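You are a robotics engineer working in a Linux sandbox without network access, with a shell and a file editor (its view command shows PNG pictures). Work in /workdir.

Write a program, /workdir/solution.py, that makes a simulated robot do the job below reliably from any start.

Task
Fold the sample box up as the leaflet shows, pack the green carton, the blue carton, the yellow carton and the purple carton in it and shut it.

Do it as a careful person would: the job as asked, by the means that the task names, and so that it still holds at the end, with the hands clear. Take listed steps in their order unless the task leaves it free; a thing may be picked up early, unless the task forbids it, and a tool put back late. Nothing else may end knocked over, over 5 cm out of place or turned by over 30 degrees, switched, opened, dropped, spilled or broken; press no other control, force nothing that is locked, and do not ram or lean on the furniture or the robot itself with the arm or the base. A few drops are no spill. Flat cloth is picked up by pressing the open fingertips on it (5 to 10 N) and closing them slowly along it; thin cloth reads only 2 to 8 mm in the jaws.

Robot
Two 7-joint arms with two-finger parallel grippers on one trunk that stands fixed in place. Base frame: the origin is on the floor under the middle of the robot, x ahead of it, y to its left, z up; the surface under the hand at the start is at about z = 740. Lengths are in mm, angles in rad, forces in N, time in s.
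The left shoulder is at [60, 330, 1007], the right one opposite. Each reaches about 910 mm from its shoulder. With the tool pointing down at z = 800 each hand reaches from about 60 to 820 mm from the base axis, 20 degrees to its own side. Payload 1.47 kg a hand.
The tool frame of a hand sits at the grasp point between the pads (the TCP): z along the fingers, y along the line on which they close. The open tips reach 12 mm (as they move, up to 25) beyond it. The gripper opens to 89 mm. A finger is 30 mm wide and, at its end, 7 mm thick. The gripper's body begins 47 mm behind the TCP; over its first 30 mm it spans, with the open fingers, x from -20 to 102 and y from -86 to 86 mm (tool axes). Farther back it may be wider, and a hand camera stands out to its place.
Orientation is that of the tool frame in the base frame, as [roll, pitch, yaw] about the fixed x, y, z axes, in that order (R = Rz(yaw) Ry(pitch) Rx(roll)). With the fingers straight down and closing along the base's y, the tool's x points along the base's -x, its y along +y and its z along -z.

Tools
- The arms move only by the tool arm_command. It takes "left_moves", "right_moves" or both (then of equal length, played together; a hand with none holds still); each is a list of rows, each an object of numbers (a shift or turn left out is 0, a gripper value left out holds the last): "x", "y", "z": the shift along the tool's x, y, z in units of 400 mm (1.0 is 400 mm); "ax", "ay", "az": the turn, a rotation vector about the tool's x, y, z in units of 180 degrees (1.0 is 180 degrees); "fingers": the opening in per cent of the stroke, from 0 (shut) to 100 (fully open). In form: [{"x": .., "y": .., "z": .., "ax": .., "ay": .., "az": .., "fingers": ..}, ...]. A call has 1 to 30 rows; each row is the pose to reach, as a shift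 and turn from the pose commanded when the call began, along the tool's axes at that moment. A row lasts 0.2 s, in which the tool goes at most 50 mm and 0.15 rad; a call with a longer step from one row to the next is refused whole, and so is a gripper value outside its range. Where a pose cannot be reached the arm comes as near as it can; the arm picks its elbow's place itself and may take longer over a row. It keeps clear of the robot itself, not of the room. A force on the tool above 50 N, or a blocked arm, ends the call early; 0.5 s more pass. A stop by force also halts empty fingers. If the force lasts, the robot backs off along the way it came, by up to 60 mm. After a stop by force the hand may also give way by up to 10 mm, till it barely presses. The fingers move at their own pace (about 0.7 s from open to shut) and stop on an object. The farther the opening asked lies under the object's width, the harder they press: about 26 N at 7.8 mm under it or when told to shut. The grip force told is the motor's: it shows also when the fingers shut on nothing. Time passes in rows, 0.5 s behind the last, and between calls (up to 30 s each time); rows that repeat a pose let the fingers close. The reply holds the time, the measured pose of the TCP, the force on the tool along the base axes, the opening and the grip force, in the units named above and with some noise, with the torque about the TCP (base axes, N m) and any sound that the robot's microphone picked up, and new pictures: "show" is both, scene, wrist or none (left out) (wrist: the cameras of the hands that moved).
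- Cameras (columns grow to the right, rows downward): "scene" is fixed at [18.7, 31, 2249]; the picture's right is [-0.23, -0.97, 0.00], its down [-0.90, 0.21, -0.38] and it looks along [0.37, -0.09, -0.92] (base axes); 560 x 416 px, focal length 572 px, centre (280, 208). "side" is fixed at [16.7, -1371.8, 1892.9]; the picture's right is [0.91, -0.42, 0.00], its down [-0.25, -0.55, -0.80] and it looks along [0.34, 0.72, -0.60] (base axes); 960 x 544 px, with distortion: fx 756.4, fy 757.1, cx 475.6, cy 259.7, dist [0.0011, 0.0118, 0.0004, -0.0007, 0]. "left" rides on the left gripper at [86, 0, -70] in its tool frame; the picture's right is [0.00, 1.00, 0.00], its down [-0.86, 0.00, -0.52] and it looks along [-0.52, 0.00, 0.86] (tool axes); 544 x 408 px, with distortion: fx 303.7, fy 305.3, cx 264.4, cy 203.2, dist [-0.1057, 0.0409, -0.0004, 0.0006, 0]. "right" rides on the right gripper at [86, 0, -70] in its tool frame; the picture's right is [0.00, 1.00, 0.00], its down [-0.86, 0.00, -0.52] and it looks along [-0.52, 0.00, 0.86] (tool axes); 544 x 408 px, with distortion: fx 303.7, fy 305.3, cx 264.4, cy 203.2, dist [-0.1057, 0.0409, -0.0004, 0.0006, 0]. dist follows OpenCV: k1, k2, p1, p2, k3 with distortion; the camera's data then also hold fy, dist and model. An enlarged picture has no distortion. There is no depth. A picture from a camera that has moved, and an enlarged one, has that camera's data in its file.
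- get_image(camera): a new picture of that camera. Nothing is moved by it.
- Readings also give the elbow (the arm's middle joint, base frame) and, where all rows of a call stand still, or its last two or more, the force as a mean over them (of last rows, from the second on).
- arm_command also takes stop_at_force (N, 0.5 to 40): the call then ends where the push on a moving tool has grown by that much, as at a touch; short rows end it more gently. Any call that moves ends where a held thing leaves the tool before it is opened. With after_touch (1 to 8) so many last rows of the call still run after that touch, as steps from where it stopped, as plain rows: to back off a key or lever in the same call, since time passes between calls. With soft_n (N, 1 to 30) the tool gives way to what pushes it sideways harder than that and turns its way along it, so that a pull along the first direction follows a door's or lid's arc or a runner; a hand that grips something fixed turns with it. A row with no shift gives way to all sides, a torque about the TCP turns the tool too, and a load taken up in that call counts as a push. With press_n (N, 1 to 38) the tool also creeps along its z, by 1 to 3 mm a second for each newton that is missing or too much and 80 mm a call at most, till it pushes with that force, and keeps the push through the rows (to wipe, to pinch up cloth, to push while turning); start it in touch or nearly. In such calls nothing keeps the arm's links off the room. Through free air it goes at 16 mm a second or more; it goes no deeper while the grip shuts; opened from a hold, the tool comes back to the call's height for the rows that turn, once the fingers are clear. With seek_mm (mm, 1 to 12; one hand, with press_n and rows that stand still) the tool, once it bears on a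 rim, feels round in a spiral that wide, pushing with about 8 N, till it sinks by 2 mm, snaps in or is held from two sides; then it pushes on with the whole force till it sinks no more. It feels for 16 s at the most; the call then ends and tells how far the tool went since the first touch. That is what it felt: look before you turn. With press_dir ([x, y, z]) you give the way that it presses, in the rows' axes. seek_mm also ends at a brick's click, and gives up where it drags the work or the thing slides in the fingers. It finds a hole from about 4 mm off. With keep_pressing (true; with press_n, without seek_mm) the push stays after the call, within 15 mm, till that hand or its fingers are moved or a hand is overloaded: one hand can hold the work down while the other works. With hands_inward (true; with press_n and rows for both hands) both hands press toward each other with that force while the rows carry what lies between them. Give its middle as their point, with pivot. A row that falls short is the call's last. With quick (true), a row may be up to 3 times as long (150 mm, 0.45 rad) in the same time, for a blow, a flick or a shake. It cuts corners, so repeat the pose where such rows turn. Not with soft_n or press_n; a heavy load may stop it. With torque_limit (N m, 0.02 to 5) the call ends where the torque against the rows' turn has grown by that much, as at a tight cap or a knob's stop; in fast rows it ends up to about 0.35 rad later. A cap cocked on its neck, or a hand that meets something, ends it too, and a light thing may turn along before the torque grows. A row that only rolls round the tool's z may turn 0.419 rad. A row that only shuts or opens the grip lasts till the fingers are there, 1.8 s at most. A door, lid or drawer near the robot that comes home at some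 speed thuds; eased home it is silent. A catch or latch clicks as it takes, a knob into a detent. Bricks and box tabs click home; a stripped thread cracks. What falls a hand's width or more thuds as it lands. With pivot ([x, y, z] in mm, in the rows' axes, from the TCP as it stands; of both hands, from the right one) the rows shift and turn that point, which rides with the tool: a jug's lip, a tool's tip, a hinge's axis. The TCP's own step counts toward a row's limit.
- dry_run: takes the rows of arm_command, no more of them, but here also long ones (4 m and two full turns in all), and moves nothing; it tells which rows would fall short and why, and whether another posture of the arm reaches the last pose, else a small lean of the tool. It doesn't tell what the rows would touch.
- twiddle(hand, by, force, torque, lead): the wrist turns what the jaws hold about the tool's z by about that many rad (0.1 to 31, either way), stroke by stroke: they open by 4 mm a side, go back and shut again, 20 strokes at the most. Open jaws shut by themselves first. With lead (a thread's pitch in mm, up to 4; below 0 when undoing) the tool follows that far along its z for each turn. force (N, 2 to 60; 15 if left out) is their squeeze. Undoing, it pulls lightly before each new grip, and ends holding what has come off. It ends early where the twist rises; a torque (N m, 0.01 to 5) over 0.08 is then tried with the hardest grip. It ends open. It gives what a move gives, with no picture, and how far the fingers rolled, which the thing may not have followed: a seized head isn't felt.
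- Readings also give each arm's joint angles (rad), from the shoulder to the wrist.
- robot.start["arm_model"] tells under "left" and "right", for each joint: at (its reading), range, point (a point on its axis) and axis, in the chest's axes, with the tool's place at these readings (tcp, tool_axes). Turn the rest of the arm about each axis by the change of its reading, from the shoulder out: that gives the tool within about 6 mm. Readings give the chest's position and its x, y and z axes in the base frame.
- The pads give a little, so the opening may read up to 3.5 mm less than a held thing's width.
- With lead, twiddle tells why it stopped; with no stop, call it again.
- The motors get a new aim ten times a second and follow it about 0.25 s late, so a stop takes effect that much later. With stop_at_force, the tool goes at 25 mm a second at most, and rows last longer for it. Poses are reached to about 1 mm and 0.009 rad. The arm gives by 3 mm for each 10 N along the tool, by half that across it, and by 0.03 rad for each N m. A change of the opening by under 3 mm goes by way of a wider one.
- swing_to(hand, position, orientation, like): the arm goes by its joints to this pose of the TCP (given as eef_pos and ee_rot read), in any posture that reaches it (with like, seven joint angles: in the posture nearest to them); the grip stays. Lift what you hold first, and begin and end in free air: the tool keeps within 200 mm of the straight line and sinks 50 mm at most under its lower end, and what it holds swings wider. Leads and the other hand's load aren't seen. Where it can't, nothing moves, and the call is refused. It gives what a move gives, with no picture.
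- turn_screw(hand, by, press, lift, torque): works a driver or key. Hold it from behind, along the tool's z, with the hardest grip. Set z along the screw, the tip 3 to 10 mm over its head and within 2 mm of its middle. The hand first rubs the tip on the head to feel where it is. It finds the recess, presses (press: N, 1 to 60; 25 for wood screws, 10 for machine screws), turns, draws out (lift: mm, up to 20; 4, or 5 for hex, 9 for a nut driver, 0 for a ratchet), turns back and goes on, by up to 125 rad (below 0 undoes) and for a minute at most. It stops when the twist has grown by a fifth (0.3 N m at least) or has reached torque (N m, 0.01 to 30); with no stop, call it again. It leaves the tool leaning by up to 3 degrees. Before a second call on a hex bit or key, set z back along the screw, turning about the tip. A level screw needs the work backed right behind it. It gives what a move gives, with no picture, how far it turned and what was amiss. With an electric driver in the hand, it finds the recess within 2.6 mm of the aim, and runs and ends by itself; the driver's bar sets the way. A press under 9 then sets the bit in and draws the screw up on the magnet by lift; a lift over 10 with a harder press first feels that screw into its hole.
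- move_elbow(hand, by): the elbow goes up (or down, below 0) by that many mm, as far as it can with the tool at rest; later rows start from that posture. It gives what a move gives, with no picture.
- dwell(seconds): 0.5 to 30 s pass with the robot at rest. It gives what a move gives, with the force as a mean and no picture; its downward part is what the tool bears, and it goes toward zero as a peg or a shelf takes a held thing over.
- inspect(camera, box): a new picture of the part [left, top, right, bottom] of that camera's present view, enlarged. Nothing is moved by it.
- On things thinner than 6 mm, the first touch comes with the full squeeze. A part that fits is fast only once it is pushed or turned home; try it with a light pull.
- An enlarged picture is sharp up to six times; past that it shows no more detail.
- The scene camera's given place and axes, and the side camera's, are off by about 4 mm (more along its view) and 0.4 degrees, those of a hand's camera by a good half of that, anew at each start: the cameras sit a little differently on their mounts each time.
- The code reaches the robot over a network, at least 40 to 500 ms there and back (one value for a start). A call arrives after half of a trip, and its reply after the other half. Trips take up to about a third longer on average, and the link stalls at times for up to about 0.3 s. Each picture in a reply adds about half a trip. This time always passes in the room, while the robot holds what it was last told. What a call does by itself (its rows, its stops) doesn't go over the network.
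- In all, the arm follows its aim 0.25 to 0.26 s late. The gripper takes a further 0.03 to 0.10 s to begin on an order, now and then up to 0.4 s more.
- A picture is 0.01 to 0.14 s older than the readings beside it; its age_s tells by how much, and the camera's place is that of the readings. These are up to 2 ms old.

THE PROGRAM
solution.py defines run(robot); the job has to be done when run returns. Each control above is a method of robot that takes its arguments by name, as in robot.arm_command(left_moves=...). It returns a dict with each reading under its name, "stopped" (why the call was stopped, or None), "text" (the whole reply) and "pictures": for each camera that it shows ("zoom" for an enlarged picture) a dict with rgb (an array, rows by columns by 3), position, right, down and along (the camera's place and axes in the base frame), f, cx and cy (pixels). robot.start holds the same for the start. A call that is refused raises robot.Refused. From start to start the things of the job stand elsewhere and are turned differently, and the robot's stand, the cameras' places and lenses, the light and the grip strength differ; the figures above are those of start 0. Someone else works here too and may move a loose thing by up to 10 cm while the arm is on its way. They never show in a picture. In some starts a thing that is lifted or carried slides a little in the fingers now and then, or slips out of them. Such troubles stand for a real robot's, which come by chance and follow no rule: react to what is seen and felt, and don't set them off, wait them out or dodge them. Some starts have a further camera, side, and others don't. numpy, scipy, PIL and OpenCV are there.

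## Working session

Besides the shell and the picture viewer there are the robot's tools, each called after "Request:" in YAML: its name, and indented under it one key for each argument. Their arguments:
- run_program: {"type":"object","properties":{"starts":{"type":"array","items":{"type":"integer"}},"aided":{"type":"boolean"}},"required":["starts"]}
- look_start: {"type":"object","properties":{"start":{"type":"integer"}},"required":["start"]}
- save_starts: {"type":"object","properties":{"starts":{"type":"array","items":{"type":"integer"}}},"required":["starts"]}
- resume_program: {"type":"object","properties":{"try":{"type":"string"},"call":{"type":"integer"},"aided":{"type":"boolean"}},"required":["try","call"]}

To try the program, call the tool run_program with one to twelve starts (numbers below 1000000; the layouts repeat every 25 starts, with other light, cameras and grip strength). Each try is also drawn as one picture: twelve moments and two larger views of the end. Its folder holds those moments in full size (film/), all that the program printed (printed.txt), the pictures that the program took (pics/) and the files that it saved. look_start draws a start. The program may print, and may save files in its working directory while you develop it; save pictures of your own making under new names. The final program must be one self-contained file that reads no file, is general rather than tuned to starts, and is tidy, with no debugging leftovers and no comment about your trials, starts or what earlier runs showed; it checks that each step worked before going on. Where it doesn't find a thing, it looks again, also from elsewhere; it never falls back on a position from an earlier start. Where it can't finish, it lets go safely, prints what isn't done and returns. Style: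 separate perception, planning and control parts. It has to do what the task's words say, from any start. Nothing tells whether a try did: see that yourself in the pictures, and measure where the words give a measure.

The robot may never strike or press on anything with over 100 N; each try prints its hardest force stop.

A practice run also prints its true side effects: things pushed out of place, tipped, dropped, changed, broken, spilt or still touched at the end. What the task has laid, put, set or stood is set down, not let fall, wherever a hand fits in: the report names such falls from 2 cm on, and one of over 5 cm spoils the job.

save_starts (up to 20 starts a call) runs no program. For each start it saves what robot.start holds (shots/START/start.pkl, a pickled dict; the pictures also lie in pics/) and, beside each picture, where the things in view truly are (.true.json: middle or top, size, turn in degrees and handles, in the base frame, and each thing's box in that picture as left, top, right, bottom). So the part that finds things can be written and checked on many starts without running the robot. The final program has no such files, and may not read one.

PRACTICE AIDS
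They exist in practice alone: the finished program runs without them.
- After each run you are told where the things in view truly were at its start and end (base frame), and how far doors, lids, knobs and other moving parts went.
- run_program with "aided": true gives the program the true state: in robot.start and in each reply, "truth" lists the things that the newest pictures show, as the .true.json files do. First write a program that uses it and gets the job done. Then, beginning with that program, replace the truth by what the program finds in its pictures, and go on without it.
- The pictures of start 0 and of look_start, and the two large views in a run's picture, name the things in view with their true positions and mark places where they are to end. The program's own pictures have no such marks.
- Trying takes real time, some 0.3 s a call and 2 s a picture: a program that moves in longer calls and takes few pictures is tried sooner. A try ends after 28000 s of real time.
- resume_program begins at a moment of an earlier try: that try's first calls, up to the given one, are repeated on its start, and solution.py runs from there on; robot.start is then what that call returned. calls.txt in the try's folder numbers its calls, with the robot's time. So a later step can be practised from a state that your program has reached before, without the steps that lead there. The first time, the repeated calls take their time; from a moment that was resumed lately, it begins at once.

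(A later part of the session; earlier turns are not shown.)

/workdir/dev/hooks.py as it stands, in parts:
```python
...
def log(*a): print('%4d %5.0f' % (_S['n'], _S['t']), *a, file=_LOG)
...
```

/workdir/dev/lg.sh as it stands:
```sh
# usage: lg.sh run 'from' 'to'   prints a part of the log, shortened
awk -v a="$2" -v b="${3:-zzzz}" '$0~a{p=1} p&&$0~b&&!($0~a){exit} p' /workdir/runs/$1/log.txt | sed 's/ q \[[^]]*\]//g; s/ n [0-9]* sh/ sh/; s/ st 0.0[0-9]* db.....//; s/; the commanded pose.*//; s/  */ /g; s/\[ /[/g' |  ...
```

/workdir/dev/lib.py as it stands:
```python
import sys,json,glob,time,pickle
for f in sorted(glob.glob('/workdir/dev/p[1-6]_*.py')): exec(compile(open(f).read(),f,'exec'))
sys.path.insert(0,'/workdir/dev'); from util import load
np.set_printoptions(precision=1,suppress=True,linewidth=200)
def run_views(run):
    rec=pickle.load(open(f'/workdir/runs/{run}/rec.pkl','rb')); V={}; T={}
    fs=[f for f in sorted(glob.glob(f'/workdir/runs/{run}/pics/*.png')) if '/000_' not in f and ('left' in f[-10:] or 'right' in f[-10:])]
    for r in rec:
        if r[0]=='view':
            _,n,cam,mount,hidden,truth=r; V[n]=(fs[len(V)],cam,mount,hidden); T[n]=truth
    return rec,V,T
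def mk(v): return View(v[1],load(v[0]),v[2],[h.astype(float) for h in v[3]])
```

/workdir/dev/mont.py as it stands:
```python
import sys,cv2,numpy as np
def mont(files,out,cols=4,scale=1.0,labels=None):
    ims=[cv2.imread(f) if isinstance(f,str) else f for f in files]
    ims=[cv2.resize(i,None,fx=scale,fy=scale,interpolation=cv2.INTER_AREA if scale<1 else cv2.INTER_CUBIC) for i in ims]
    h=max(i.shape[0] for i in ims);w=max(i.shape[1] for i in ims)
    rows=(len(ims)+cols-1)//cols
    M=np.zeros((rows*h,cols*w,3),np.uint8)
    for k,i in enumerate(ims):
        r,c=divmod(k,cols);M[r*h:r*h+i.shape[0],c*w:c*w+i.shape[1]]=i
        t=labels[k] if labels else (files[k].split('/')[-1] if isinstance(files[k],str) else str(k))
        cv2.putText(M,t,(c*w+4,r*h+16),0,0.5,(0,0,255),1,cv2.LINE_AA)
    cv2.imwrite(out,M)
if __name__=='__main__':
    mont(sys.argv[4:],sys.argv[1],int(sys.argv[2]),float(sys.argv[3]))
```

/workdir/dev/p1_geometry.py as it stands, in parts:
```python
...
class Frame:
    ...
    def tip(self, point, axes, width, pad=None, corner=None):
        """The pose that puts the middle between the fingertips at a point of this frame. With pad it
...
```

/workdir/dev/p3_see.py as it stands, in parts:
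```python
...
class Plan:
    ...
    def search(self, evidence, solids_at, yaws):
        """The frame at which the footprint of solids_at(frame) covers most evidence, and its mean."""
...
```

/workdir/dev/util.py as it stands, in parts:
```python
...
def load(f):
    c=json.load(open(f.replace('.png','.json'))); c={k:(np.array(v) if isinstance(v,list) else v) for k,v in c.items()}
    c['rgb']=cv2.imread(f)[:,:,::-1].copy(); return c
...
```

```bash
cd /workdir && sed -n '/def pry_lid/,/def raise_back/p' dev/old46/p5_control.py; sed -n '/def push_edge/,/def pry(/p' dev/old46/p5_control.py; python3 - <<'EOF'
import re,glob
for f in sorted(glob.glob('/workdir/runs/04[5689]_start*/log.txt')):
    L=open(f).read().split('\n'); out=[]
    for i,l in enumerate(L):
        if 'pry_lid/push_edge' in l:
            m=re.search(r'R tip \[(.*?)\] F \[(.*?)\]',l); tip=m.group(1).split(); F=m.group(2).split()
            see=next((x for x in L[i:] if 'SEE' in x),''); pre=[x for x in L[:i] if 'SEE' in x][-1]
            err=re.search(r'err \[(.*?)\]',pre); stop=any('stopped' in x for x in L[i:i+4])
            a=re.search(r'bw=(\S+) lid=(\S+)',see)
            out.append('z%s Fy%s Fz%s %s-> %s'%(tip[2],F[1],F[2],'STOP' if stop else '',a and a.group(1)+','+a.group(2).replace('/?','')))
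    if out: print(f.split('/')[3][:3],f.split('start')[1].split('/')[0],' | '.join(out))
EOF
```

```text
    def pry_lid(self, box):
        """Lift lid and back wall together by the far edge of the right wing."""
        out, camera, radius = rot_z(-12) @ Y, rot_z(-12) @ X, 133.8

        def pad(x, y, z, lean=0):
            return box.tip((x, y, z), leaning(out, lean, camera), 50, out, -X)

        def on_edge(angle, depth, dz):
            return pad(111 - 0.25 * max(depth, 0), 59 + radius * cosd(angle) - depth, radius * sind(angle) + dz,
                       6 * max(0, 1 - angle / 50))

        self.travel({"right": on_edge(0, -9, 8)})
        depth = self.push_edge("right", box, lambda d: on_edge(0, d, -1.5), out, 9)
        self.move({"right": [on_edge(a, depth * (1 - a / 100), -18 * (a / 90) ** 2)
                             for a in (0, 1, 3, 6, 10, 15, 20, 26, 32, 38, 44, 50, 58, 66, 74, 82)]}, step=20, rest=2)
        self.move({"right": [pad(110, 130, 95), pad(112, 160, 80), pad(185, 165, 85)]}, step=35)

    def raise_back(self, box, edge):
    def push_edge(self, hand, box, pad, out, force):
        """Press a pad on a cut edge with this force; pad(depth) is its pose. Returns the depth."""
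        self.move({hand: [pad(-9), pad(force)]}, step=4, rest=2)
        return force + np.clip(force - self.force(hand) @ box.R @ out, -3, 3)

    def pry(self, hand, box, hinge, out, length, camera):
045 0 z3.4 Fy7.9 Fz-0.7 -> 13/14,27
045 21 z3.1 Fy6.9 Fz1. -> 12/14,28
046 10 z3.1 Fy7.6 Fz1.1 -> 12/14,28
046 15 z3.2 Fy9.1 Fz0.7 -> 15/14,25
046 3 z3.3 Fy8.5 Fz0.4 -> 13/14,26
046 4 z2.7 Fy8.7 Fz0.2 -> 13/14,27
046 5 z3.6 Fy8.5 Fz0.6 -> 12/13,28 | z3.3 Fy7.7 Fz0.9 STOP-> 15/17,23
046 7 z4.5 Fy8.6 Fz1. -> 14/17,25
046 8 z3. Fy9.2 Fz0. -> 12/13,28
046 9 z3.9 Fy6.8 Fz0.2 -> 22/24,21
048 1 z3.4 Fy9.8 Fz-0.4 -> 14/16,27
048 10 z2.9 Fy9.1 Fz1.1 -> 2/1,-2 | z2.9 Fy8.2 Fz2.5 -> 8/8,21 | z4.4 Fy8.7 Fz0.5 -> 6/6,17
048 11 z4.5 Fy8.6 Fz-0.7 -> 14/15,24
048 12 z2.9 Fy8.4 Fz-0.5 -> 12/14,28
048 14 z3.4 Fy10.2 Fz0.2 -> 9/10,29
048 16 z3.1 Fy8.7 Fz0. -> 17/17,22
048 17 z4.2 Fy7.3 Fz0.1 -> 4/3,-2 | z3.2 Fy8.3 Fz1.5 -> 31/32,3
048 2 z4.1 Fy5.5 Fz-0.3 -> 16/17,23
048 20 z3.4 Fy7.9 Fz0.1 -> 2/1,-1 | z3.2 Fy8.4 Fz0.6 -> 31/32,3
048 22 z4. Fy6.9 Fz-0.3 -> 16/18,24
048 5 z4.2 Fy9.1 Fz0.6 -> 1/1,-1 | z4.3 Fy8.7 Fz0.5 -> 16/18,24
048 6 z2.9 Fy8. Fz2.3 -> 16/17,25
049 10 z2.8 Fy9.6 Fz1.1 -> 2/0,9 | z3.2 Fy7.1 Fz0.6 STOP-> 18/20,21
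049 13 z3.4 Fy8.7 Fz0.3 -> 2/0,17 | z3.3 Fy9. Fz0.5 STOP-> 2/0,19 | z4.2 Fy7.8 Fz1.2 -> 2/1,18 | z3. Fy9.5 Fz1.8 STOP-> 3/1,18
049 15 z2.9 Fy9.7 Fz0.7 -> 1/0,15 | z2.6 Fy9.5 Fz1.3 STOP-> 6/5,19 | z4.6 Fy8.9 Fz0.8 -> 12/13,27
049 17 z5.6 Fy9.9 Fz0.3 -> 2/0,11 | z3.5 Fy7.3 Fz1. STOP-> 15/15,25
049 18 z3.2 Fy7.3 Fz-0.1 -> 2/0,16 | z3.4 Fy7.1 Fz0.9 -> 2/1,25 | z3.1 Fy7.3 Fz0.8 STOP-> 2/1,23 | z3.3 Fy8.9 Fz1.4 STOP-> 3/1,17
049 19 z3.3 Fy9.4 Fz0.7 -> 2/0,14 | z4.5 Fy9.5 Fz1.3 -> 14/16,26
049 22 z3.7 Fy7.1 Fz1.2 -> 1/0,18 | z3. Fy10.3 Fz2.1 STOP-> 3/2,18 | z4.6 Fy7.7 Fz1.8 -> 2/2,27 | z3.1 Fy8.5 Fz1. STOP-> 4/3,18
049 23 z3.5 Fy8.1 Fz0.1 -> 1/0,18 | z4.2 Fy9.5 Fz0.8 -> 3/3,25 | z3. Fy8.3 Fz3.8 STOP-> 3/4,27 | z4.4 Fy8.6 Fz1.8 -> 4/4,26
049 3 z3.3 Fy8.8 Fz1.5 -> 2/0,15 | z3.2 Fy8.1 Fz2.4 STOP-> 11/12,29
049 7 z3.1 Fy9.5 Fz-0.7 -> 2/0,12 | z3.1 Fy9.1 Fz0.2 STOP-> 13/15,27
```

```bash
cd /workdir && cat dev/pic.py; ls runs/049_start13/film; python3 - <<'EOF'
import pickle
rec=pickle.load(open('/workdir/runs/049_start13/rec.pkl','rb'))
for r in rec:
    if r[0]=='view' and r[1]>=154:
        print(r[1],{k:(v.get('now'),v['centre'],v.get('pivot')) for k,v in r[5].items() if 'lid' in k or 'back wall' in k})
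EOF
python3 dev/pic.py 1 2 049_start13:154 049_start13:160
```

```text
# pic.py scale cols run:n ...   montage of the program's pictures by call number
exec(open('/workdir/dev/lib.py').read())
from mont import mont
fs=[]
for a in sys.argv[3:]:
    r,n=a.split(':'); fs.append(run_views(r)[1][int(n)][0])
mont(fs,'/tmp/m.png',int(sys.argv[2]),float(sys.argv[1]))
00_0s.png
01_30s.png
02_53s.png
03_80s.png
04_110s.png
05_141s.png
06_171s.png
07_220s.png
08_276s.png
09_346s.png
10_433s.png
11_517s.png
154 {'back wall': (0.1, [489.0, -19.0, 741.0], [472.0, -19.0, 741.0])}
160 {'back wall': (0.1, [488.0, -22.0, 741.0], [471.0, -22.0, 741.0])}
168 {'back wall': (0.4, [486.0, -23.0, 742.0], [468.0, -23.0, 741.0])}
174 {'back wall': (0.6, [485.0, -25.0, 742.0], [467.0, -24.0, 741.0])}
182 {'back wall': (1.1, [483.0, -26.0, 742.0], [465.0, -25.0, 741.0])}
```

View /tmp/m.png

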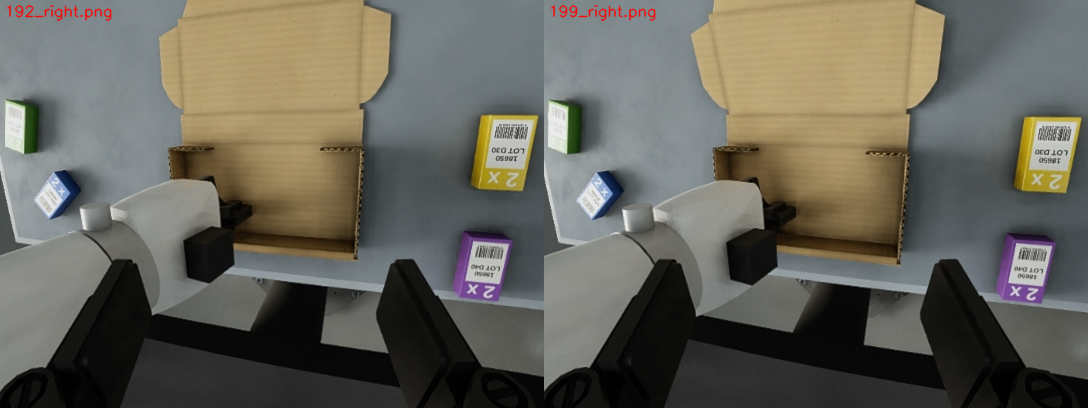

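```bash
cd /workdir && python3 - <<'EOF'
from PIL import Image
im=Image.open('runs/049_start13/film.png'); print(im.size)
a=Image.open('runs/049_start13/film/11_517s.png'); print(a.size)
EOF
ls runs/049_start13/pics | tail -8; python3 - <<'EOF'
from PIL import Image
import sys
sys.path.insert(0,'/workdir/dev')
exec(open('/workdir/dev/lib.py').read())
V=run_views('049_start13')[1]
ims=[Image.open(V[n][0]).crop((130,0,430,200)).resize((750,500),Image.LANCZOS) for n in (154,182)]
o=Image.new('RGB',(1500,500)); [o.paste(m,(750*i,0)) for i,m in enumerate(ims)]; o.save('/tmp/m.png')
EOF
```

```text
(1280, 1000)
(640, 400)
199_right.json
199_right.png
208_right.json
208_right.png
214_right.json
214_right.png
223_right.json
223_right.png
```

View /tmp/m.png

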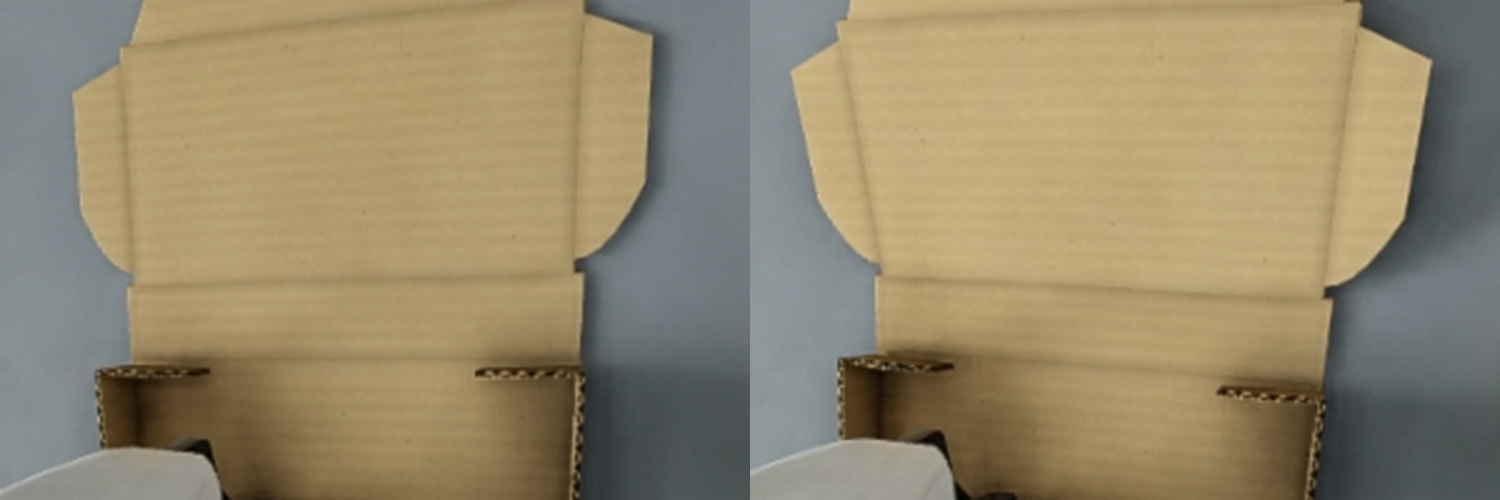

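View /workdir/runs/049_start13/film/11_517s.png

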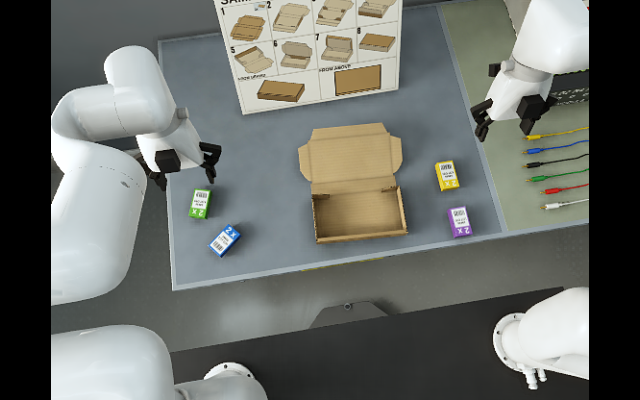

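```bash
cd /workdir && python3 - <<'EOF'
import pickle,glob
for f in ['049_start10','049_start22','049_start18','049_start23','049_start15','048_start10']:
    rec=pickle.load(open(f'/workdir/runs/{f}/rec.pkl','rb')); k=0
    for r in rec:
        if r[0]=='view' and r[1]>=140 and 'lid' in r[5] and k<3:
            k+=1
            print(f,r[1],{k:(v.get('now'),v['centre'][2],v.get('pivot')[2]) for k,v in r[5].items() if 'lid' in k or 'back wall' in k})
EOF
cat runs/049_start23/pics/$(ls runs/049_start23/pics | grep true | tail -1) 2>/dev/null | head -c 600; python3 -c "
import json,glob
d=json.load(open(sorted(glob.glob('/workdir/shots/0/pics/*scene.true.json'))[0]))
for t in (d if isinstance(d,list) else d['things']):
    if 'lid' in t['name'] or 'back wall' in t['name']: print(t)
"
```

```text
049_start10 176 {'lid flap': (45.0, 751.0, 741.0), 'back wall': (9.5, 744.0, 746.0), 'lid': (7.5, 741.0, 741.0), 'left lid wing': (0.5, 741.0, 741.0), 'right lid wing': (1.4, 742.0, 741.0)}
049_start10 185 {'lid flap': (45.0, 751.0, 741.0), 'back wall': (9.6, 744.0, 746.0), 'lid': (7.6, 741.0, 741.0), 'left lid wing': (0.6, 741.0, 741.0), 'right lid wing': (95.8, 754.0, 741.0)}
049_start10 191 {'lid flap': (45.0, 751.0, 741.0), 'back wall': (9.6, 744.0, 746.0), 'lid': (7.6, 741.0, 741.0), 'left lid wing': (0.6, 742.0, 741.0), 'right lid wing': (95.8, 754.0, 741.0)}
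049_start22 141 {'left lid wing': (0.0, 742.0, 742.0), 'lid': (-0.1, 742.0, 742.0), 'back wall': (0.2, 741.0, 741.0)}
049_start22 157 {'left lid wing': (0.0, 742.0, 742.0), 'lid': (-0.1, 742.0, 742.0), 'back wall': (0.3, 741.0, 741.0)}
049_start23 155 {'lid': (-0.1, 742.0, 742.0), 'back wall': (0.3, 741.0, 741.0), 'left lid wing': (0.1, 742.0, 742.0)}
049_start15 184 {'lid flap': (47.5, 751.0, 741.0), 'lid': (12.3, 741.0, 741.0), 'back wall': (9.3, 745.0, 749.0), 'right lid wing': (1.4, 742.0, 741.0), 'left lid wing': (0.6, 741.0, 741.0)}
049_start15 193 {'lid flap': (47.5, 751.0, 741.0), 'lid': (12.3, 741.0, 741.0), 'back wall': (9.3, 745.0, 749.0), 'right lid wing': (99.8, 754.0, 741.0), 'left lid wing': (0.6, 742.0, 741.0)}
049_start15 199 {'lid flap': (47.5, 751.0, 741.0), 'lid': (12.5, 741.0, 741.0), 'back wall': (9.3, 745.0, 749.0), 'right lid wing': (99.8, 754.0, 741.0), 'left lid wing': (0.7, 742.0, 741.0)}
{'name': 'sample box lid flap', 'centre': [490.0, -169.0, 742.0], 'handles': [[488.0, -175.0, 742.0]], 'moves': 'turns', 'axis': [-0.97, 0.24, 0.0], 'pivot': [493.0, -156.0, 742.0], 'now': -0.0, 'shut_open': [90.0, 0.0], 'box': [310, 241, 320, 284]}
{'name': 'sample box right lid wing', 'centre': [394.0, -78.0, 742.0], 'handles': [[386.0, -84.0, 742.0]], 'moves': 'turns', 'axis': [0.24, 0.97, 0.0], 'pivot': [407.0, -79.0, 742.0], 'now': 0.0, 'shut_open': [90.0, 0.0], 'box': [273, 285, 307, 296]}
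{'name': 'sample box lid', 'centre': [506.0, -104.0, 742.0], 'moves': 'turns', 'axis': [-0.97, 0.24, 0.0], 'pivot': [519.0, -51.0, 741.0], 'now': 0.0, 'shut_open': [90.0, 0.0], 'box': [270, 216, 310, 286]}
{'name': 'sample box back wall', 'centre': [523.0, -35.0, 742.0], 'moves': 'turns', 'axis': [-0.97, 0.24, 0.0], 'pivot': [527.0, -17.0, 742.0], 'now': -0.0, 'shut_open': [90.0, 0.0], 'box': [257, 214, 273, 287]}
{'name': 'sample box left lid wing', 'centre': [616.0, -134.0, 742.0], 'handles': [[621.0, -142.0, 742.0]], 'moves': 'turns', 'axis': [-0.24, -0.97, 0.0], 'pivot': [605.0, -129.0, 742.0], 'now': 0.0, 'shut_open': [90.0, 0.0], 'box': [275, 207, 308, 216]}
```

```bash
cd /workdir && W=175 sh dev/lg.sh 049_start24 'STEP fold_ears right 0' | head -90
```

```text
 99 250 STEP fold_ears right 0
 100 253 . retire/release R tip [36.6 0.3 14.3] F [0.4 0.3 -0.4] w 0.1
 101 256 . hold_floor/retire R tip [313.1 -0.8 189.2] F [0. -0.1 -0.4] w 88.7
 102 259 . hold/travel L tip [-36.5 19.5 13.4] F [0.3 -0.1 -0.3] w 0.0
 103 261 . hold_floor/hold L tip [-34.2 21.3 3.4] F [-1.1 -3.3 18.1] w 0.0
 104 263 . hold/bear L tip [-34.1 21.3 3.2] F [-1.6 -5. 23.1] w 0.0
 105 266 . sight/travel (l F [-2.5 -4.5 22.5]) R tip [66.1 2.2 245.2] F [0.2 0.5 0.7] w 88.7
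 106 266 SEE ok at 490 -20 -89.8 moved [1.2 -3.4 0.8] err [-0.3 0.2 0.2] sh 0.92 ls=99/88 lfe=91/97
 107 270 . fold_ear/travel (l F [-1.5 -4.1 22.4]) R tip [172.8 90.4 7.1] F [-0.8 0.5 0. ] w 32.3
 108 274 . fold_ears/fold_ear (l F [-1.5 -3.8 21.7]) R tip [93.3 26.5 10. ] F [-0.7 0.2 -0.3] w 32.3
 109 276 . fold_ears/fold_ear (l F [-1.6 -4.2 21.3]) R tip [104.8 26.2 9.6] F [-0.7 -0.1 -0.1] w 11.1
 110 279 . fold_ears/fold_ear (l F [-0.4 -3.2 21.5]) R tip [94.3 26. 60.3] F [0.8 0.6 -0.3] w 32.0
 111 282 . fold_ear/travel (l F [-1.2 -2.7 21.5]) R tip [173.7 -90.4 7.9] F [0.7 -0.3 -0.2] w 32.0
 112 287 . fold_ears/fold_ear (l F [-1. -1.9 21.5]) R tip [93.2 -26.2 10.6] F [-0.4 1.2 -0.5] w 32.0
 113 289 . fold_ears/fold_ear (l F [-1.7 -2.1 21.1]) R tip [104.2 -26.7 9.6] F [-1.1 -0.8 -1. ] w 11.1
 114 292 . fold_ears/fold_ear (l F [-1. -1.8 21.2]) R tip [93.7 -26.1 61.5] F [0.2 0.4 -0.6] w 31.6
 115 294 . sight/travel (l F [-1.6 -2.4 20.6]) R tip [65.5 2.3 243.3] F [-0.4 -0.8 -0.5] w 88.2
 116 294 SEE ok at 491 -23 -88.8 moved [1.1 -2.8 1. ] err [1.1 0.3 1.2] sh 0.66 ls=99/88 lfe=91/97 rs=97/?
 116 294 STEP fold_front 0
 117 297 . fold_front/bear L tip [-39.3 21.2 3. ] F [-1.3 -4. 34.2] w 0.0
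 118 302 . raise_front/travel (l F [-1.4 -4.8 35.2]) R tip [45. -117.4 21.1] F [0.1 -0.1 0.8] w 56.4
 119 305 . fold_front/raise_front (l F [-1.6 -4.7 34.1]) R tip [45.6 -107.6 -1.7] F [1.3 -5.9 0. ] w 58.0
 120 311 . fold_front/raise_front (l F [0.3 -1.2 34.1]) R tip [45.3 2.5 39.5] F [-0.2 -2.7 4.9] w 57.8
 121 313 . fold_front/raise_front (l F [-1.5 -1. 34.1]) R tip [45.3 2.5 39.5] F [0.2 -2.3 5.6] w 57.8
 122 315 . fold_front/raise_front (l F [-1.4 0.2 33.3]) R tip [44.9 -62.8 100.6] F [0.3 -0.1 0.6] w 56.5
 123 319 . sight/travel (l F [-0.8 -0.9 34.5]) R tip [65.6 -0.8 244.3] F [0.5 0.3 -1.1] w 88.3
 124 319 SEE ok at 495 -23 -87.8 moved [3.2 0.2 1. ] err [1.4 0.2 0.9] sh 0.65 fw=59/50 wt=29/40 ls=99/88 lfe=91/97
 125 324 . roll_front/travel (l F [-0.3 -0.6 35.1]) R tip [48.5 -120.7 50. ] F [0.6 0.2 -0.8] w 50.3
 126 331 . fold_front/roll_front (l F [-1.1 -1.2 34.3]) R tip [49.9 -49.3 14. ] F [-0.2 3.5 5.3] w 40.0
 127 332 . fold_front/roll_front (l F [-0.3 0.4 34. ]) R tip [49.7 -52.5 14.9] F [0.6 1.2 14.1] w 26.6
 128 334 . fold_front/roll_front (l F [-0.6 -1.6 35.5]) R tip [49.8 -53.5 15.2] F [-1.5 7.3 8.9] w 25.6
 129 335 . fold_front/roll_front (l F [-0.5 -0.9 34.6]) R tip [49.8 -55.7 15.1] F [-3.1 12.1 3.8] w 25.4
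 130 336 . fold_front/roll_front (l F [-1.5 -3.2 35.3]) R tip [49.5 -58.5 15.2] F [-2.8 14. 1.3] w 25.4
 131 338 . fold_front/roll_front (l F [-0.6 -5.7 37. ]) R tip [49.8 -62. 15.2] F [-4.6 16.8 -1.9] w 25.4
 132 339 . fold_front/roll_front (l F [-0.7 -8.1 38.2]) R tip [49.5 -65. 15.4] F [-5. 16.4 -5.3] w 25.4
 133 341 . fold_front/roll_front (l F [-0.5 -8.2 37.6]) R tip [49.6 -64.3 17.8] F [0. 0.8 2.4] w 38.2
 134 343 . fold_front/roll_front (l F [0.3 -6.9 37.7]) R tip [51.4 -68.1 69.8] F [0.2 0.2 -0.3] w 44.0
 135 347 . sight/travel (l F [-0.1 -7. 37.6]) R tip [64. -3.3 243.1] F [-0.3 0. 0. ] w 88.7
 136 347 SEE ok at 488 -23 -91.2 moved [-7. -0.7 -3.3] err [-0.2 0.7 0.7] sh 0.86 fw=58/52 wt=32/55 iw=60/35 ls=99/91
 136 347 NOT DONE fold_front 
 136 347 STEP fold_front 1
 137 349 . fold_front/bear L tip [-37.8 21.2 3.1] F [2. -5.4 33. ] w 0.0
 138 353 . roll_front/travel (l F [2. -4.6 33.9]) R tip [49.6 -95.2 43.6] F [0.2 -0.8 -0.4] w 38.0
 139 359 . fold_front/roll_front (l F [2.3 -4.9 32.4]) R tip [49.3 -52.8 10.7] F [-0.4 -3.8 3.4] w 39.1
 140 360 . fold_front/roll_front (l F [1.8 -4.6 33.1]) R tip [49.2 -57.1 11.3] F [-0.4 -3.8 7.7] w 27.5
 141 361 . fold_front/roll_front (l F [0.6 -4.8 33.2]) R tip [49.4 -57.4 11.1] F [-1.4 3.3 2.7] w 28.4
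 142 363 . fold_front/roll_front (l F [1.1 -4.1 33.7]) R tip [48.8 -60. 15.4] F [1.5 0.3 9.5] w 10.3
 143 364 . fold_front/roll_front (l F [2.3 -3.7 31.8]) R tip [49. -57.1 14.1] F [2.7 -9.6 15.8] w 6.1
 144 366 . fold_front/roll_front (l F [1.8 -3.1 31.1]) R tip [49. -56.8 13.9] F [4.4 -13.9 26.2] w 6.1
 145 367 . fold_front/roll_front (l F [1.9 -2.8 30.8]) R tip [48.4 -56.3 10.8] F [3.8 -15.1 29.2] w 6.1
 146 368 . fold_front/roll_front (l F [2. -2.5 31. ]) R tip [47.4 -56. 7.4] F [3.5 -13.9 29.3] w 6.1
 147 370 . fold_front/roll_front (l F [1.9 -1.7 29.8]) R tip [47.4 -55.7 6.3] F [3.8 -13.9 34.3] w 6.1
 148 372 . fold_front/roll_front (l F [2.3 -3.2 31.6]) R tip [47.3 -56.7 5.9] F [0.3 -2.9 -0.1] w 18.6
 149 374 . fold_front/roll_front (l F [0.6 -3.4 31.4]) R tip [50.7 -55.9 69.3] F [0. -0.8 -0.4] w 21.3
 150 376 . seat_front/travel (l F [1. -2.5 31.8]) R tip [50.1 -52.3 44.8] F [0.6 1.2 -0.2] w 0.0
 151 378 . fold_front/seat_front (l F [1.4 -1.8 30.9]) R tip [50.1 -54.3 35.2] F [0.6 0. -0.3] w 0.0
 152 380 . fold_front/seat_front (l F [1.3 -2.6 31.9]) R tip [49.7 -54.1 31.8] F [0.1 -0.8 -0.7] w 0.0
 153 381 . fold_front/seat_front (l F [1.4 -2.1 32.1]) R tip [49.7 -54.6 29.1] F [-0.3 0.1 -0.7] w 0.0
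 154 383 . fold_front/seat_front (l F [1.2 -2.1 31.9]) R tip [51.1 -54.5 50.5] F [0.7 -0.5 -1. ] w 0.0
 155 386 . sight/travel (l F [2.7 -1.8 30.5]) R tip [66.2 2. 245.1] F [-0.1 -1.1 -0.5] w 88.7
 156 386 SEE ok at 490 -22 -90.9 moved [2.5 1.5 0.2] err [-0.2 0.1 0.1] sh 0.90 fw=53/41 wt=40/28 iw=2/33 ls=99/91
 156 386 NOT DONE fold_front 
 156 386 STEP fold_front 2
 157 389 . fold_front/bear L tip [-37.5 21.4 3. ] F [0.8 -3.3 36.1] w 0.0
 158 393 . roll_front/travel (l F [1.1 -3.3 36.2]) R tip [48.7 -120.4 48.5] F [-0.4 -0.7 -0.4] w 50.2
 159 399 . fold_front/roll_front (l F [1.1 -3. 36.4]) R tip [48.9 -49.5 20.8] F [-0.4 -0.2 11.6] w 59.3
 160 401 . fold_front/roll_front (l F [0.7 -3.4 36.9]) R tip [49. -54. 19.7] F [-1.7 -1.1 9.8] w 60.4
 161 402 . fold_front/roll_front (l F [0.8 -2.9 36.5]) R tip [49. -54.7 20.9] F [-2.4 6.3 8.4] w 60.2
 162 404 . fold_front/roll_front (l F [0.9 -2.6 37. ]) R tip [48.8 -55.7 23.2] F [0. 9.8 10.9] w 58.5
 163 405 . fold_front/roll_front (l F [1.6 -2.3 36.4]) R tip [48.9 -57.5 25.3] F [-2.9 13.4 8.9] w 56.9
 164 407 . fold_front/roll_front (l F [-2.9 -0.4 5. ]) R tip [49. -75.3 17.2] F [1.6 -1.6 1.8] w 3.3
 164 407 ! stopped in row 3 (right hand): the held thing left the tool
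 165 409 . fold_front/roll_front L tip [-38.5 22.9 3.3] F [0.7 0.7 37.4] w 0.0 (r F [1.6 -1.7 3.9])
 166 410 . fold_front/roll_front (l F [-0. 1.2 37.2]) R tip [48.9 -75.9 14.2] F [-0.8 -5.1 4.4] w 3.3
 167 412 . fold_front/roll_front (l F [-1.2 7.7 34.9]) R tip [50. -67.9 11.7] F [6.5 -22.5 17.4] w 3.7
 168 413 . fold_front/roll_front (l F [-2.5 8.1 34.3]) R tip [49.9 -67.5 11. ] F [8.5 -25.8 25.7] w 3.7
 169 414 . fold_front/roll_front (l F [-2.9 7.9 33.5]) R tip [49.2 -67.3 7.4] F [7.8 -26.6 27. ] w 3.6
 170 416 . fold_front/roll_front (l F [-2.5 8. 33.8]) R tip [48.2 -65.7 2.9] F [5.5 -23.4 25.4] w 5.1
 171 419 . fold_front/roll_front (l F [-2.7 6.2 35.6]) R tip [47.7 -65.6 4.7] F [1.2 -1. 2. ] w 16.1
 171 419 ! right hand out of reach, approached as far as the arm can: row 1 (row 1: the arm can't take that pose from this posture; short by 0.0 mm and 0.052 rad)
 171 419 SETBACK a hand could not reach its place
 172 421 . back_off/release L tip [-39. 17.5 12.4] F [0. -0.1 1.3] w 0.0 (r F [0.4 -0.2 3. ])
 173 422 . back_off L tip [-38.9 17.8 12. ] F [-0.5 -0.1 0.9] w 12.1
 174 424 . back_off L tip [-39. 17.7 90.3] F [1. -0.1 0.2] w 12.1 (r F [0.1 -0.1 3.1])
 175 425 . back_off R tip [47.7 -65.8 4.3] F [-1. -0.8 1.1] w 27.5
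 176 428 . back_off R tip [49.9 -56.7 80.3] F [0.5 0.3 0.2] w 28.0
 177 431 . back_off/retire L tip [-351.3 -9.7 187.1] F [0.5 -0.3 -0.1] w 88.9 R tip [310.8 10.1 180.5] F [-0.4 -0.3 0.6] w 88.8
 178 432 . back_off/retire R tip [310.5 9.9 180.4] F [-0.2 -1. -0.4] w 88.8
 179 437 . retire/swing swing_to R tip [307.5 0.4 189.6] F [0.2 -0.6 0.7] w 88.8
 179 437 STEP fold_front 3
```

```bash
cd /workdir && W=175 sh dev/lg.sh 049_start9 'STEP fold_ears right 0' 'STEP fold_front  2' | head -70
```

```text
 111 270 STEP fold_ears right 0
 112 272 . retire/release R tip [37.1 0.3 13.9] F [-0.5 -0.1 0.2] w 0.0
 113 275 . hold_floor/retire R tip [313.9 113. 189.8] F [-0.4 0.3 0.2] w 88.8
 114 278 . hold/travel L tip [-35.7 20.7 13.8] F [0.1 0.8 -0.8] w 0.1
 115 280 . hold_floor/hold L tip [-35.1 20.4 3. ] F [-4.2 -5.7 26. ] w 0.1
 116 282 . hold/bear L tip [-35. 20.5 2.9] F [-5.3 -4.3 23.9] w 0.1
 117 284 . sight/travel (l F [-5. -3.5 23.5]) R tip [67.9 29.9 249.2] F [0.3 -0.1 0.6] w 88.8
 118 284 SEE ok at 373 -20 -89.3 moved [0.9 -3.3 0.8] err [0.7 0.1 0.2] sh 0.88 ls=95/88
 119 288 . fold_ear/travel (l F [-3.8 -3.9 24.1]) R tip [172.5 92.4 8.1] F [0.2 -0.3 0.5] w 31.6
 120 292 . fold_ears/fold_ear (l F [-4.3 -2.9 23.8]) R tip [92.1 26.2 8.1] F [0.5 -0.4 0.5] w 32.1
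 121 294 . fold_ears/fold_ear (l F [-3.8 -2.5 23.5]) R tip [103.7 27. 8.9] F [-0.2 -0.6 0.9] w 10.4
 122 297 . fold_ears/fold_ear (l F [-3.4 -2.4 22.3]) R tip [94.8 25.3 58.2] F [0.7 0.2 0.9] w 31.7
 123 300 . fold_ear/travel (l F [-1.7 -3.3 22.7]) R tip [174.2 -89.1 8.3] F [-0.3 0. 0.3] w 31.7
 124 304 . fold_ears/fold_ear (l F [-2.8 -3.9 23.2]) R tip [92.6 -27.8 8.3] F [-1.3 -0.2 0. ] w 32.6
 125 306 . fold_ears/fold_ear (l F [-3. -2.2 23.2]) R tip [103.9 -26.8 8.5] F [-1.6 -1.9 0.2] w 10.3
 126 308 . fold_ears/fold_ear (l F [-1.5 -2.3 22.1]) R tip [93.7 -27.5 60.2] F [1.1 -0. 0.3] w 32.1
 127 310 . sight/travel (l F [-2.9 -2.8 23.4]) R tip [63.1 30. 248.9] F [-0.9 -0.1 0.5] w 88.3
 128 310 SEE ok at 373 -23 -88.4 moved [0. -3.1 1. ] err [2.9 -0.9 1. ] sh 0.61 ls=95/88 rs=95/?
 128 310 STEP fold_front 0
 129 313 . fold_front/bear L tip [-39.9 21.9 3.1] F [-4.3 -4.9 39. ] w 0.1
 130 317 . raise_front/travel (l F [-4.7 -3.8 39.7]) R tip [48.3 -114.9 18.8] F [0.1 -0.7 0.3] w 56.4
 131 320 . fold_front/raise_front (l F [-5.3 -4.2 38. ]) R tip [45.4 -106.5 -1.5] F [-0.5 -5.2 0.6] w 57.6
 132 327 . fold_front/raise_front (l F [-3.9 -0.9 36.7]) R tip [43.5 1.8 37.8] F [1.4 -3.5 6.5] w 58.2
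 133 328 . fold_front/raise_front (l F [-1.7 -1.5 37.3]) R tip [43.5 1.9 37.8] F [2. -3.9 7.1] w 58.2
 134 330 . fold_front/raise_front (l F [-3.7 -1.7 38. ]) R tip [45. -61.6 98.3] F [-0.4 -0.9 -0.4] w 56.3
 135 334 . sight/travel (l F [-2.4 -0.8 36.9]) R tip [66.2 31.1 246.4] F [0.2 -0.1 0.4] w 88.5
 136 334 SEE ok at 376 -24 -87.7 moved [2.8 -0.4 0.7] err [2.4 -0.4 1. ] sh 0.73 fw=27/50 wt=17/42 iw=60/2 ls=95/87
 136 334 NOT DONE fold_front 
 136 334 STEP fold_front 1
 137 336 . fold_front/bear L tip [-39.4 21.7 3. ] F [-1.1 0.4 32.6] w 0.1
 138 341 . raise_front/travel (l F [0.1 1.3 32.1]) R tip [44.4 -116.8 18.5] F [-0.4 -1.8 4. ] w 56.8
 139 343 . fold_front/raise_front (l F [-1.6 0.6 34.5]) R tip [43.7 -104.6 1.5] F [-0.1 -1.8 4.8] w 58.4
 140 350 . fold_front/raise_front (l F [-0.4 0.6 32.5]) R tip [45.1 2.9 36. ] F [-0.4 0.7 0.3] w 56.0
 141 351 . fold_front/raise_front (l F [-0.7 0.5 34.2]) R tip [45.2 2.8 36. ] F [-0.6 0.5 -0.5] w 56.0
 142 353 . fold_front/raise_front (l F [-1.3 0.7 32.6]) R tip [44.6 -62.8 99.9] F [-0.4 0.3 0. ] w 56.0
 143 357 . sight/travel (l F [-0.3 1.1 33.8]) R tip [66.2 29.4 248.6] F [-1.5 -0.1 -0.5] w 88.4
 144 357 SEE ok at 376 -24 -87.7 moved [-0. -0.2 -0. ] err [2.6 -0.5 1. ] sh 0.74 fw=51/27 wt=44/68 ls=95/87
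 145 363 . roll_front/travel (l F [0.6 -0.2 33.8]) R tip [48.9 -121.5 48.4] F [0.1 0.2 0. ] w 49.8
 146 370 . fold_front/roll_front (l F [-0.5 1.6 32.4]) R tip [49.9 -54.5 11.6] F [-2.4 -4. 5.8] w 39.7
 147 371 . fold_front/roll_front (l F [-0.9 2.5 32.3]) R tip [49.8 -62.6 10.7] F [-0.1 -9.1 8.7] w 21.5
 148 372 . fold_front/roll_front (l F [-0.9 1.8 32.1]) R tip [50.2 -62.7 11.7] F [-2.8 -3.6 5.8] w 20.4
 149 374 . fold_front/roll_front (l F [-1. 2.1 32.5]) R tip [50.2 -63.1 12.2] F [-0.2 1. 4.5] w 20.2
 150 375 . fold_front/roll_front (l F [-1.1 1.2 32.6]) R tip [50.2 -63.5 13.4] F [1.7 6.4 4.1] w 19.5
 151 376 . fold_front/roll_front (l F [-1.2 2. 34.1]) R tip [50.2 -65.8 14.7] F [0.8 8.8 2.4] w 19.2
 152 378 . fold_front/roll_front (l F [-2. -0.2 34.2]) R tip [50.3 -68. 16.1] F [-1. 9. 1.7] w 18.3
 153 379 . fold_front/roll_front (l F [-1.7 1.1 33.8]) R tip [50. -61.2 11.1] F [2.2 -12.7 16.1] w 19.3
 154 381 . fold_front/roll_front (l F [-0.9 1.3 32.3]) R tip [49.9 -60.6 10.6] F [4.6 -14. 22.8] w 19.7
 155 382 . fold_front/roll_front (l F [-0.8 1.1 33.8]) R tip [50. -60.3 10.3] F [6. -15.3 27.7] w 19.7
 156 383 . fold_front/roll_front (l F [-1.4 0.8 32.8]) R tip [50. -60.1 10.1] F [8.3 -14.3 37.7] w 19.7
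 157 386 . fold_front/roll_front (l F [-2. -0.2 33.1]) R tip [50.8 -57.7 16.8] F [0.8 0.1 2.6] w 31.7
 158 388 . fold_front/roll_front (l F [-1. 0.7 33.6]) R tip [52.2 -56. 69.9] F [-0.1 0.3 -0.2] w 21.8
 159 390 . seat_front/travel (l F [-0.6 -0.1 33.9]) R tip [52. -54.5 45.2] F [-0.8 -0.3 0.2] w 0.0
 160 392 . fold_front/seat_front (l F [-0.9 0.9 33.4]) R tip [48.9 -53.8 35.7] F [0.5 0.1 0.1] w 0.0
 161 393 . fold_front/seat_front (l F [-0.3 0.4 33.5]) R tip [48.8 -54.5 32.2] F [-0.4 -0.1 0.4] w 0.0
 162 394 . fold_front/seat_front (l F [-0.4 0.3 32.6]) R tip [48.2 -53.4 30. ] F [-2.3 0.8 1.5] w 0.0
 163 396 . fold_front/seat_front (l F [-1.2 -0.7 34.4]) R tip [49.3 -54. 51.3] F [-0.6 -0.7 0.3] w 0.0
 164 399 . sight/travel (l F [-0.6 0. 33.9]) R tip [65.3 29.6 248.8] F [-0.3 0.2 0.1] w 88.9
 165 399 SEE ok at 376 -26 -87.1 moved [-0.4 -1.6 0.7] err [3.8 -0.7 1.7] sh 0.67 fw=56/24 wt=40/94 iw=60/2 ls=95/88
 165 399 NOT DONE fold_front 
```

```bash
cd /workdir && cat > /tmp/t.py <<'EOF'
import re,glob
for f in sorted(glob.glob('/workdir/runs/04[89]_start*/log.txt')):
    L=open(f).read().split('\n'); 
    i=next(k for k,l in enumerate(L) if 'STEP fold_ears right 0' in l); j=next((k for k,l in enumerate(L) if 'STEP fold_back' in l),len(L))
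    S=[l for l in L[i:j] if 'SEE' in l][:3]
    print(f.split('/')[3][2]+'_'+f.split('start')[1].split('/')[0],' | '.join(re.sub(r' +',' ',re.sub(r'^ *(\d+).*moved \[(.*?)\] err (\[.*?\]|\?) n \d+ sh (\S+) st \S+ db \S+',r'\1 m[\2] e\3 \4',s)).replace('[ ','[') for s in S)[:250])
EOF
python3 /tmp/t.py; python3 - <<'EOF'
from PIL import Image
exec(open('/workdir/dev/lib.py').read())
ims=[Image.open(run_views(r)[1][n][0]).crop((140,70,420,330)).resize((504,468),Image.LANCZOS) for r,n in (('049_start9',118),('049_start9',128),('049_start9',136),('049_start24',106),('049_start24',116),('049_start24',124))]
o=Image.new('RGB',(1512,936)); [o.paste(m,(504*(i%3),468*(i//3))) for i,m in enumerate(ims)]; o.save('/tmp/m.png')
EOF
```

```text
8_1 92 m[-0.3 -1.8 0.6] e[0.1 -0.9 0.3] 0.81 ls=96/88 | 102 m[-0.8 -3. 0.9] e[2.4 -1.7 1.2] 0.60 ls=96/88 rs=98/? | 110 m[3.7 0.5 0.9] e[2.1 -1. 1. ] 0.62 fw=54/43 wt=29/44 ls=96/88
8_10 102 m[-0.5 -1. 0. ] e[1.8 -1.3 0.3] 0.80 lfe=91/96 | 112 m[-1. -3.5 1.2] e[3.8 -2.7 1.4] 0.55 lfe=91/96 rs=93/? | 120 m[4. 0.3 0.9] e[4. -2.6 1.5] 0.68 fw=53/50 wt=41/40 lfe=91/96
8_11 76 m[-0.5 -1.6 0.1] e[0.6 -0.5 0. ] 0.88  | 86 m[0.6 -0.3 0.1] e[0. -0.1 0.4] 0.82 rs=90/? | 94 m[2.5 -0.4 0.8] e[0.3 -0.6 -0. ] 0.82 fw=48/50 wt=43/40
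8_12 92 m[-0.6 -1.6 0.8] e[-0.5 -0.7 0.2] 0.88 ls=96/88 | 102 m[-0.2 -0.4 -0.1] e[-0. -0.2 0.3] 0.84 ls=96/88 rs=95/? | 110 m[2.9 0.2 0.7] e[-0.5 -0.1 0.4] 0.78 fw=52/49 wt=34/39 ls=96/88
8_14 119 m[-0. -3.5 0.9] e[-0.1 -0.6 0.1] 0.85 ls=94/88 | 129 m[-4.1 -1.3 -1. ] e[1.5 -1.7 1. ] 0.54 ls=94/88 rs=96/? | 135 m[-0.3 -2.2 0.6] e[3.2 -3.1 1.4] 0.57 ls=94/88 rs=98/?
8_16 101 m[-0. -1. 0.3] e[1. -0.3 0. ] 0.83  | 111 m[0.2 -0.2 -0.1] e[1.1 -0.5 -0. ] 0.80 rs=88/? | 119 m[3.2 -0.4 1. ] e[1.2 -0.7 0.1] 0.78 fw=50/49 wt=40/39
8_17 148 m[1.8 -3.5 1.3] e[0.2 0.2 0.3] 0.84 ls=97/86 | 158 m[0.4 -0.8 0.2] e[0.5 -0.2 0.7] 0.78 ls=97/86 rs=96/? | 166 m[3.1 -0.4 0.9] e[0.8 -0.2 0.4] 0.71 fw=48/50 wt=39/40 ls=97/86
8_2 109 m[0.2 -2.1 0.5] e[0.7 -0.7 0.3] 0.89 ls=95/90 | 119 m[0.4 -2. 0.7] e[2.2 -1.3 0.6] 0.69 ls=95/90 rs=96/? | 127 m[1.8 -0.9 0.8] e[1.9 -1.5 0.8] 0.75 fw=51/50 wt=42/40 ls=95/89
8_20 110 m[-0.2 -1.9 0.4] e[1.1 0. -0. ] 0.81 ls=94/89 | 120 m[0. -1.9 0.7] e[2.3 -0.8 0.5] 0.64 ls=94/89 rs=95/? | 128 m[2.3 -0.9 0.9] e[2.4 -0.8 0.8] 0.40 fw=53/50 wt=46/42 ls=94/89
8_22 123 m[0.6 -2.2 0.6] e[1.1 -1.1 0.3] 0.90 ls=94/88 | 133 m[5.1 -0.4 2.2] e[2.1 -0.1 0.9] 0.63 ls=94/88 rs=94/? | 141 m[2.4 0.1 1.3] e[2.4 -0.9 1. ] 0.72 fw=48/50 wt=42/38 ls=94/88
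8_5 110 m[0.8 -2.1 0.3] e[0.6 -0.9 -0.1] 0.76 ls=96/90 | 120 m[-1. -3.1 1. ] e[2.6 -2.6 0.9] 0.57 ls=96/90 rs=96/? | 128 m[3.1 -0.1 0.9] e[2.6 -1.9 0.9] 0.57 fw=48/49 wt=39/38 ls=96/89
8_6 116 m[-0.2 -0.8 0. ] e[-0.4 -0.1 -0. ] 0.79  | 126 m[0.4 0.7 0.1] e[-0.3 -0.7 -0.1] 0.78 rs=94/? | 134 m[2.3 -0.9 0.9] e[-0.4 -0.5 0.2] 0.76 fw=49/50 wt=40/42
9_10 102 m[-0.3 -0.2 0. ] e[1.2 -1.4 0.2] 0.80 ls=97/93 lbe=91/96 | 112 m[-0.8 -4.3 1.4] e[4.5 -3.2 1.6] 0.52 ls=97/92 lbe=91/96 rs=98/? | 120 m[3.3 -0.4 0.9] e[4.5 -2.9 1.7] 0.62 fw=49/50 wt=46/40 ls=97/92 lbe=91/96
9_13 112 m[-0.8 -1.8 0.4] e[-0.1 -0.2 0.5] 0.91 ls=94/90 lfe=91/98 | 122 m[0.6 -0.8 0.1] e[0.6 -0.4 0.6] 0.74 ls=94/90 lfe=91/98 rs=90/? | 130 m[2.7 0.3 0.9] e[0.4 -0.7 0.4] 0.89 fw=49/50 wt=44/41 ls=94/89 lfe=91/98
9_15 103 m[-1. -3.7 1. ] e[0.7 -1.1 0.1] 0.95 ls=97/87 lbe=91/96 | 113 m[0.4 -1.3 0.4] e[1.7 -0.7 0.6] 0.76 ls=97/87 lbe=91/96 rs=94/? | 121 m[1.5 -1.3 1.1] e[2.8 -1.4 0.8] 0.74 fw=58/50 wt=31/41 ls=97/86 lbe=91/96
9_17 130 m[0.6 -2.1 0.7] e[-0.3 -0. 0.1] 0.82 ls=96/88 | 140 m[0.3 -0.7 0.1] e[0.4 0.2 0.2] 0.76 ls=96/88 rs=91/? | 148 m[2.3 -0. 0.6] e[0.2 0.5 0.2] 0.72 fw=49/50 wt=39/39 ls=96/88
9_18 99 m[-0.8 -0.3 0.2] e[1. -0.3 0.4] 0.94 lbe=91/-78 | 109 m[0.4 -0.4 0.1] e[1.2 -0.7 0.3] 0.95 lbe=91/-78 rs=87/? | 117 m[2.8 -0.8 1. ] e[1.1 -0.1 0.5] 0.95 fw=50/49 wt=39/38 lbe=91/-78
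9_19 98 m[0.1 -1.1 0.2] e[1.8 -1.7 -0.3] 0.94 ls=96/92 | 108 m[0.7 -2.6 0.7] e[3.4 -0.9 0.6] 0.66 ls=96/91 rs=94/? | 116 m[2.1 -0.4 0.9] e[3.7 -1.5 0.5] 0.70 fw=57/50 wt=32/40 ls=96/91
9_22 123 m[0.5 -1.8 0.5] e[0.9 -0.7 0.3] 0.92 ls=94/90 | 133 m[0.4 0.3 -0. ] e[0.6 -1.3 0.3] 0.88 ls=94/90 rs=88/? | 141 m[4.5 0.5 1.3] e[0.5 -0.9 0.4] 0.87 fw=49/49 wt=38/38 ls=94/89
9_23 121 m[-0.1 -2.8 0.6] e[-0.4 -0.4 0.1] 0.95 ls=94/88 | 131 m[0.2 -1.1 0.1] e[0.1 -0. 0.5] 0.82 ls=94/88 rs=93/? | 139 m[2.8 -1. 1.2] e[0.9 -0.6 0.9] 0.83 fw=49/50 wt=45/42 ls=94/88
9_24 106 m[1.2 -3.4 0.8] e[-0.3 0.2 0.2] 0.92 ls=99/88 lfe=91/97 | 116 m[1.1 -2.8 1. ] e[1.1 0.3 1.2] 0.66 ls=99/88 lfe=91/97 rs=97/? | 124 m[3.2 0.2 1. ] e[1.4 0.2 0.9] 0.65 fw=59/50 wt=29/40 ls=99/88 lfe=91/97
9_3 90 m[1.2 -2. 0.3] e[1. -1.1 0.1] 0.83 ls=95/91 | 100 m[-0.9 -2.9 1.1] e[3.1 -2.6 1. ] 0.57 ls=95/91 rs=94/? | 108 m[2. -0.8 0.8] e[3.2 -2.7 1.2] 0.53 fw=49/49 wt=40/41 ls=95/90
9_7 129 m[-0.1 0.3 0. ] e[1.4 -1.8 0. ] 0.83 ls=97/92 | 139 m[0.1 -3.5 1.1] e[3.6 -1.8 1.2] 0.55 ls=97/92 rs=96/? | 147 m[2.1 -0.4 0.8] e[4. -1.9 1.2] 0.61 fw=55/50 wt=35/41 ls=97/92
9_9 118 m[0.9 -3.3 0.8] e[0.7 0.1 0.2] 0.88 ls=95/88 | 128 m[0. -3.1 1. ] e[2.9 -0.9 1. ] 0.61 ls=95/88 rs=95/? | 136 m[2.8 -0.4 0.7] e[2.4 -0.4 1. ] 0.73 fw=27/50 wt=17/42 iw=60/2 ls=95/87
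```

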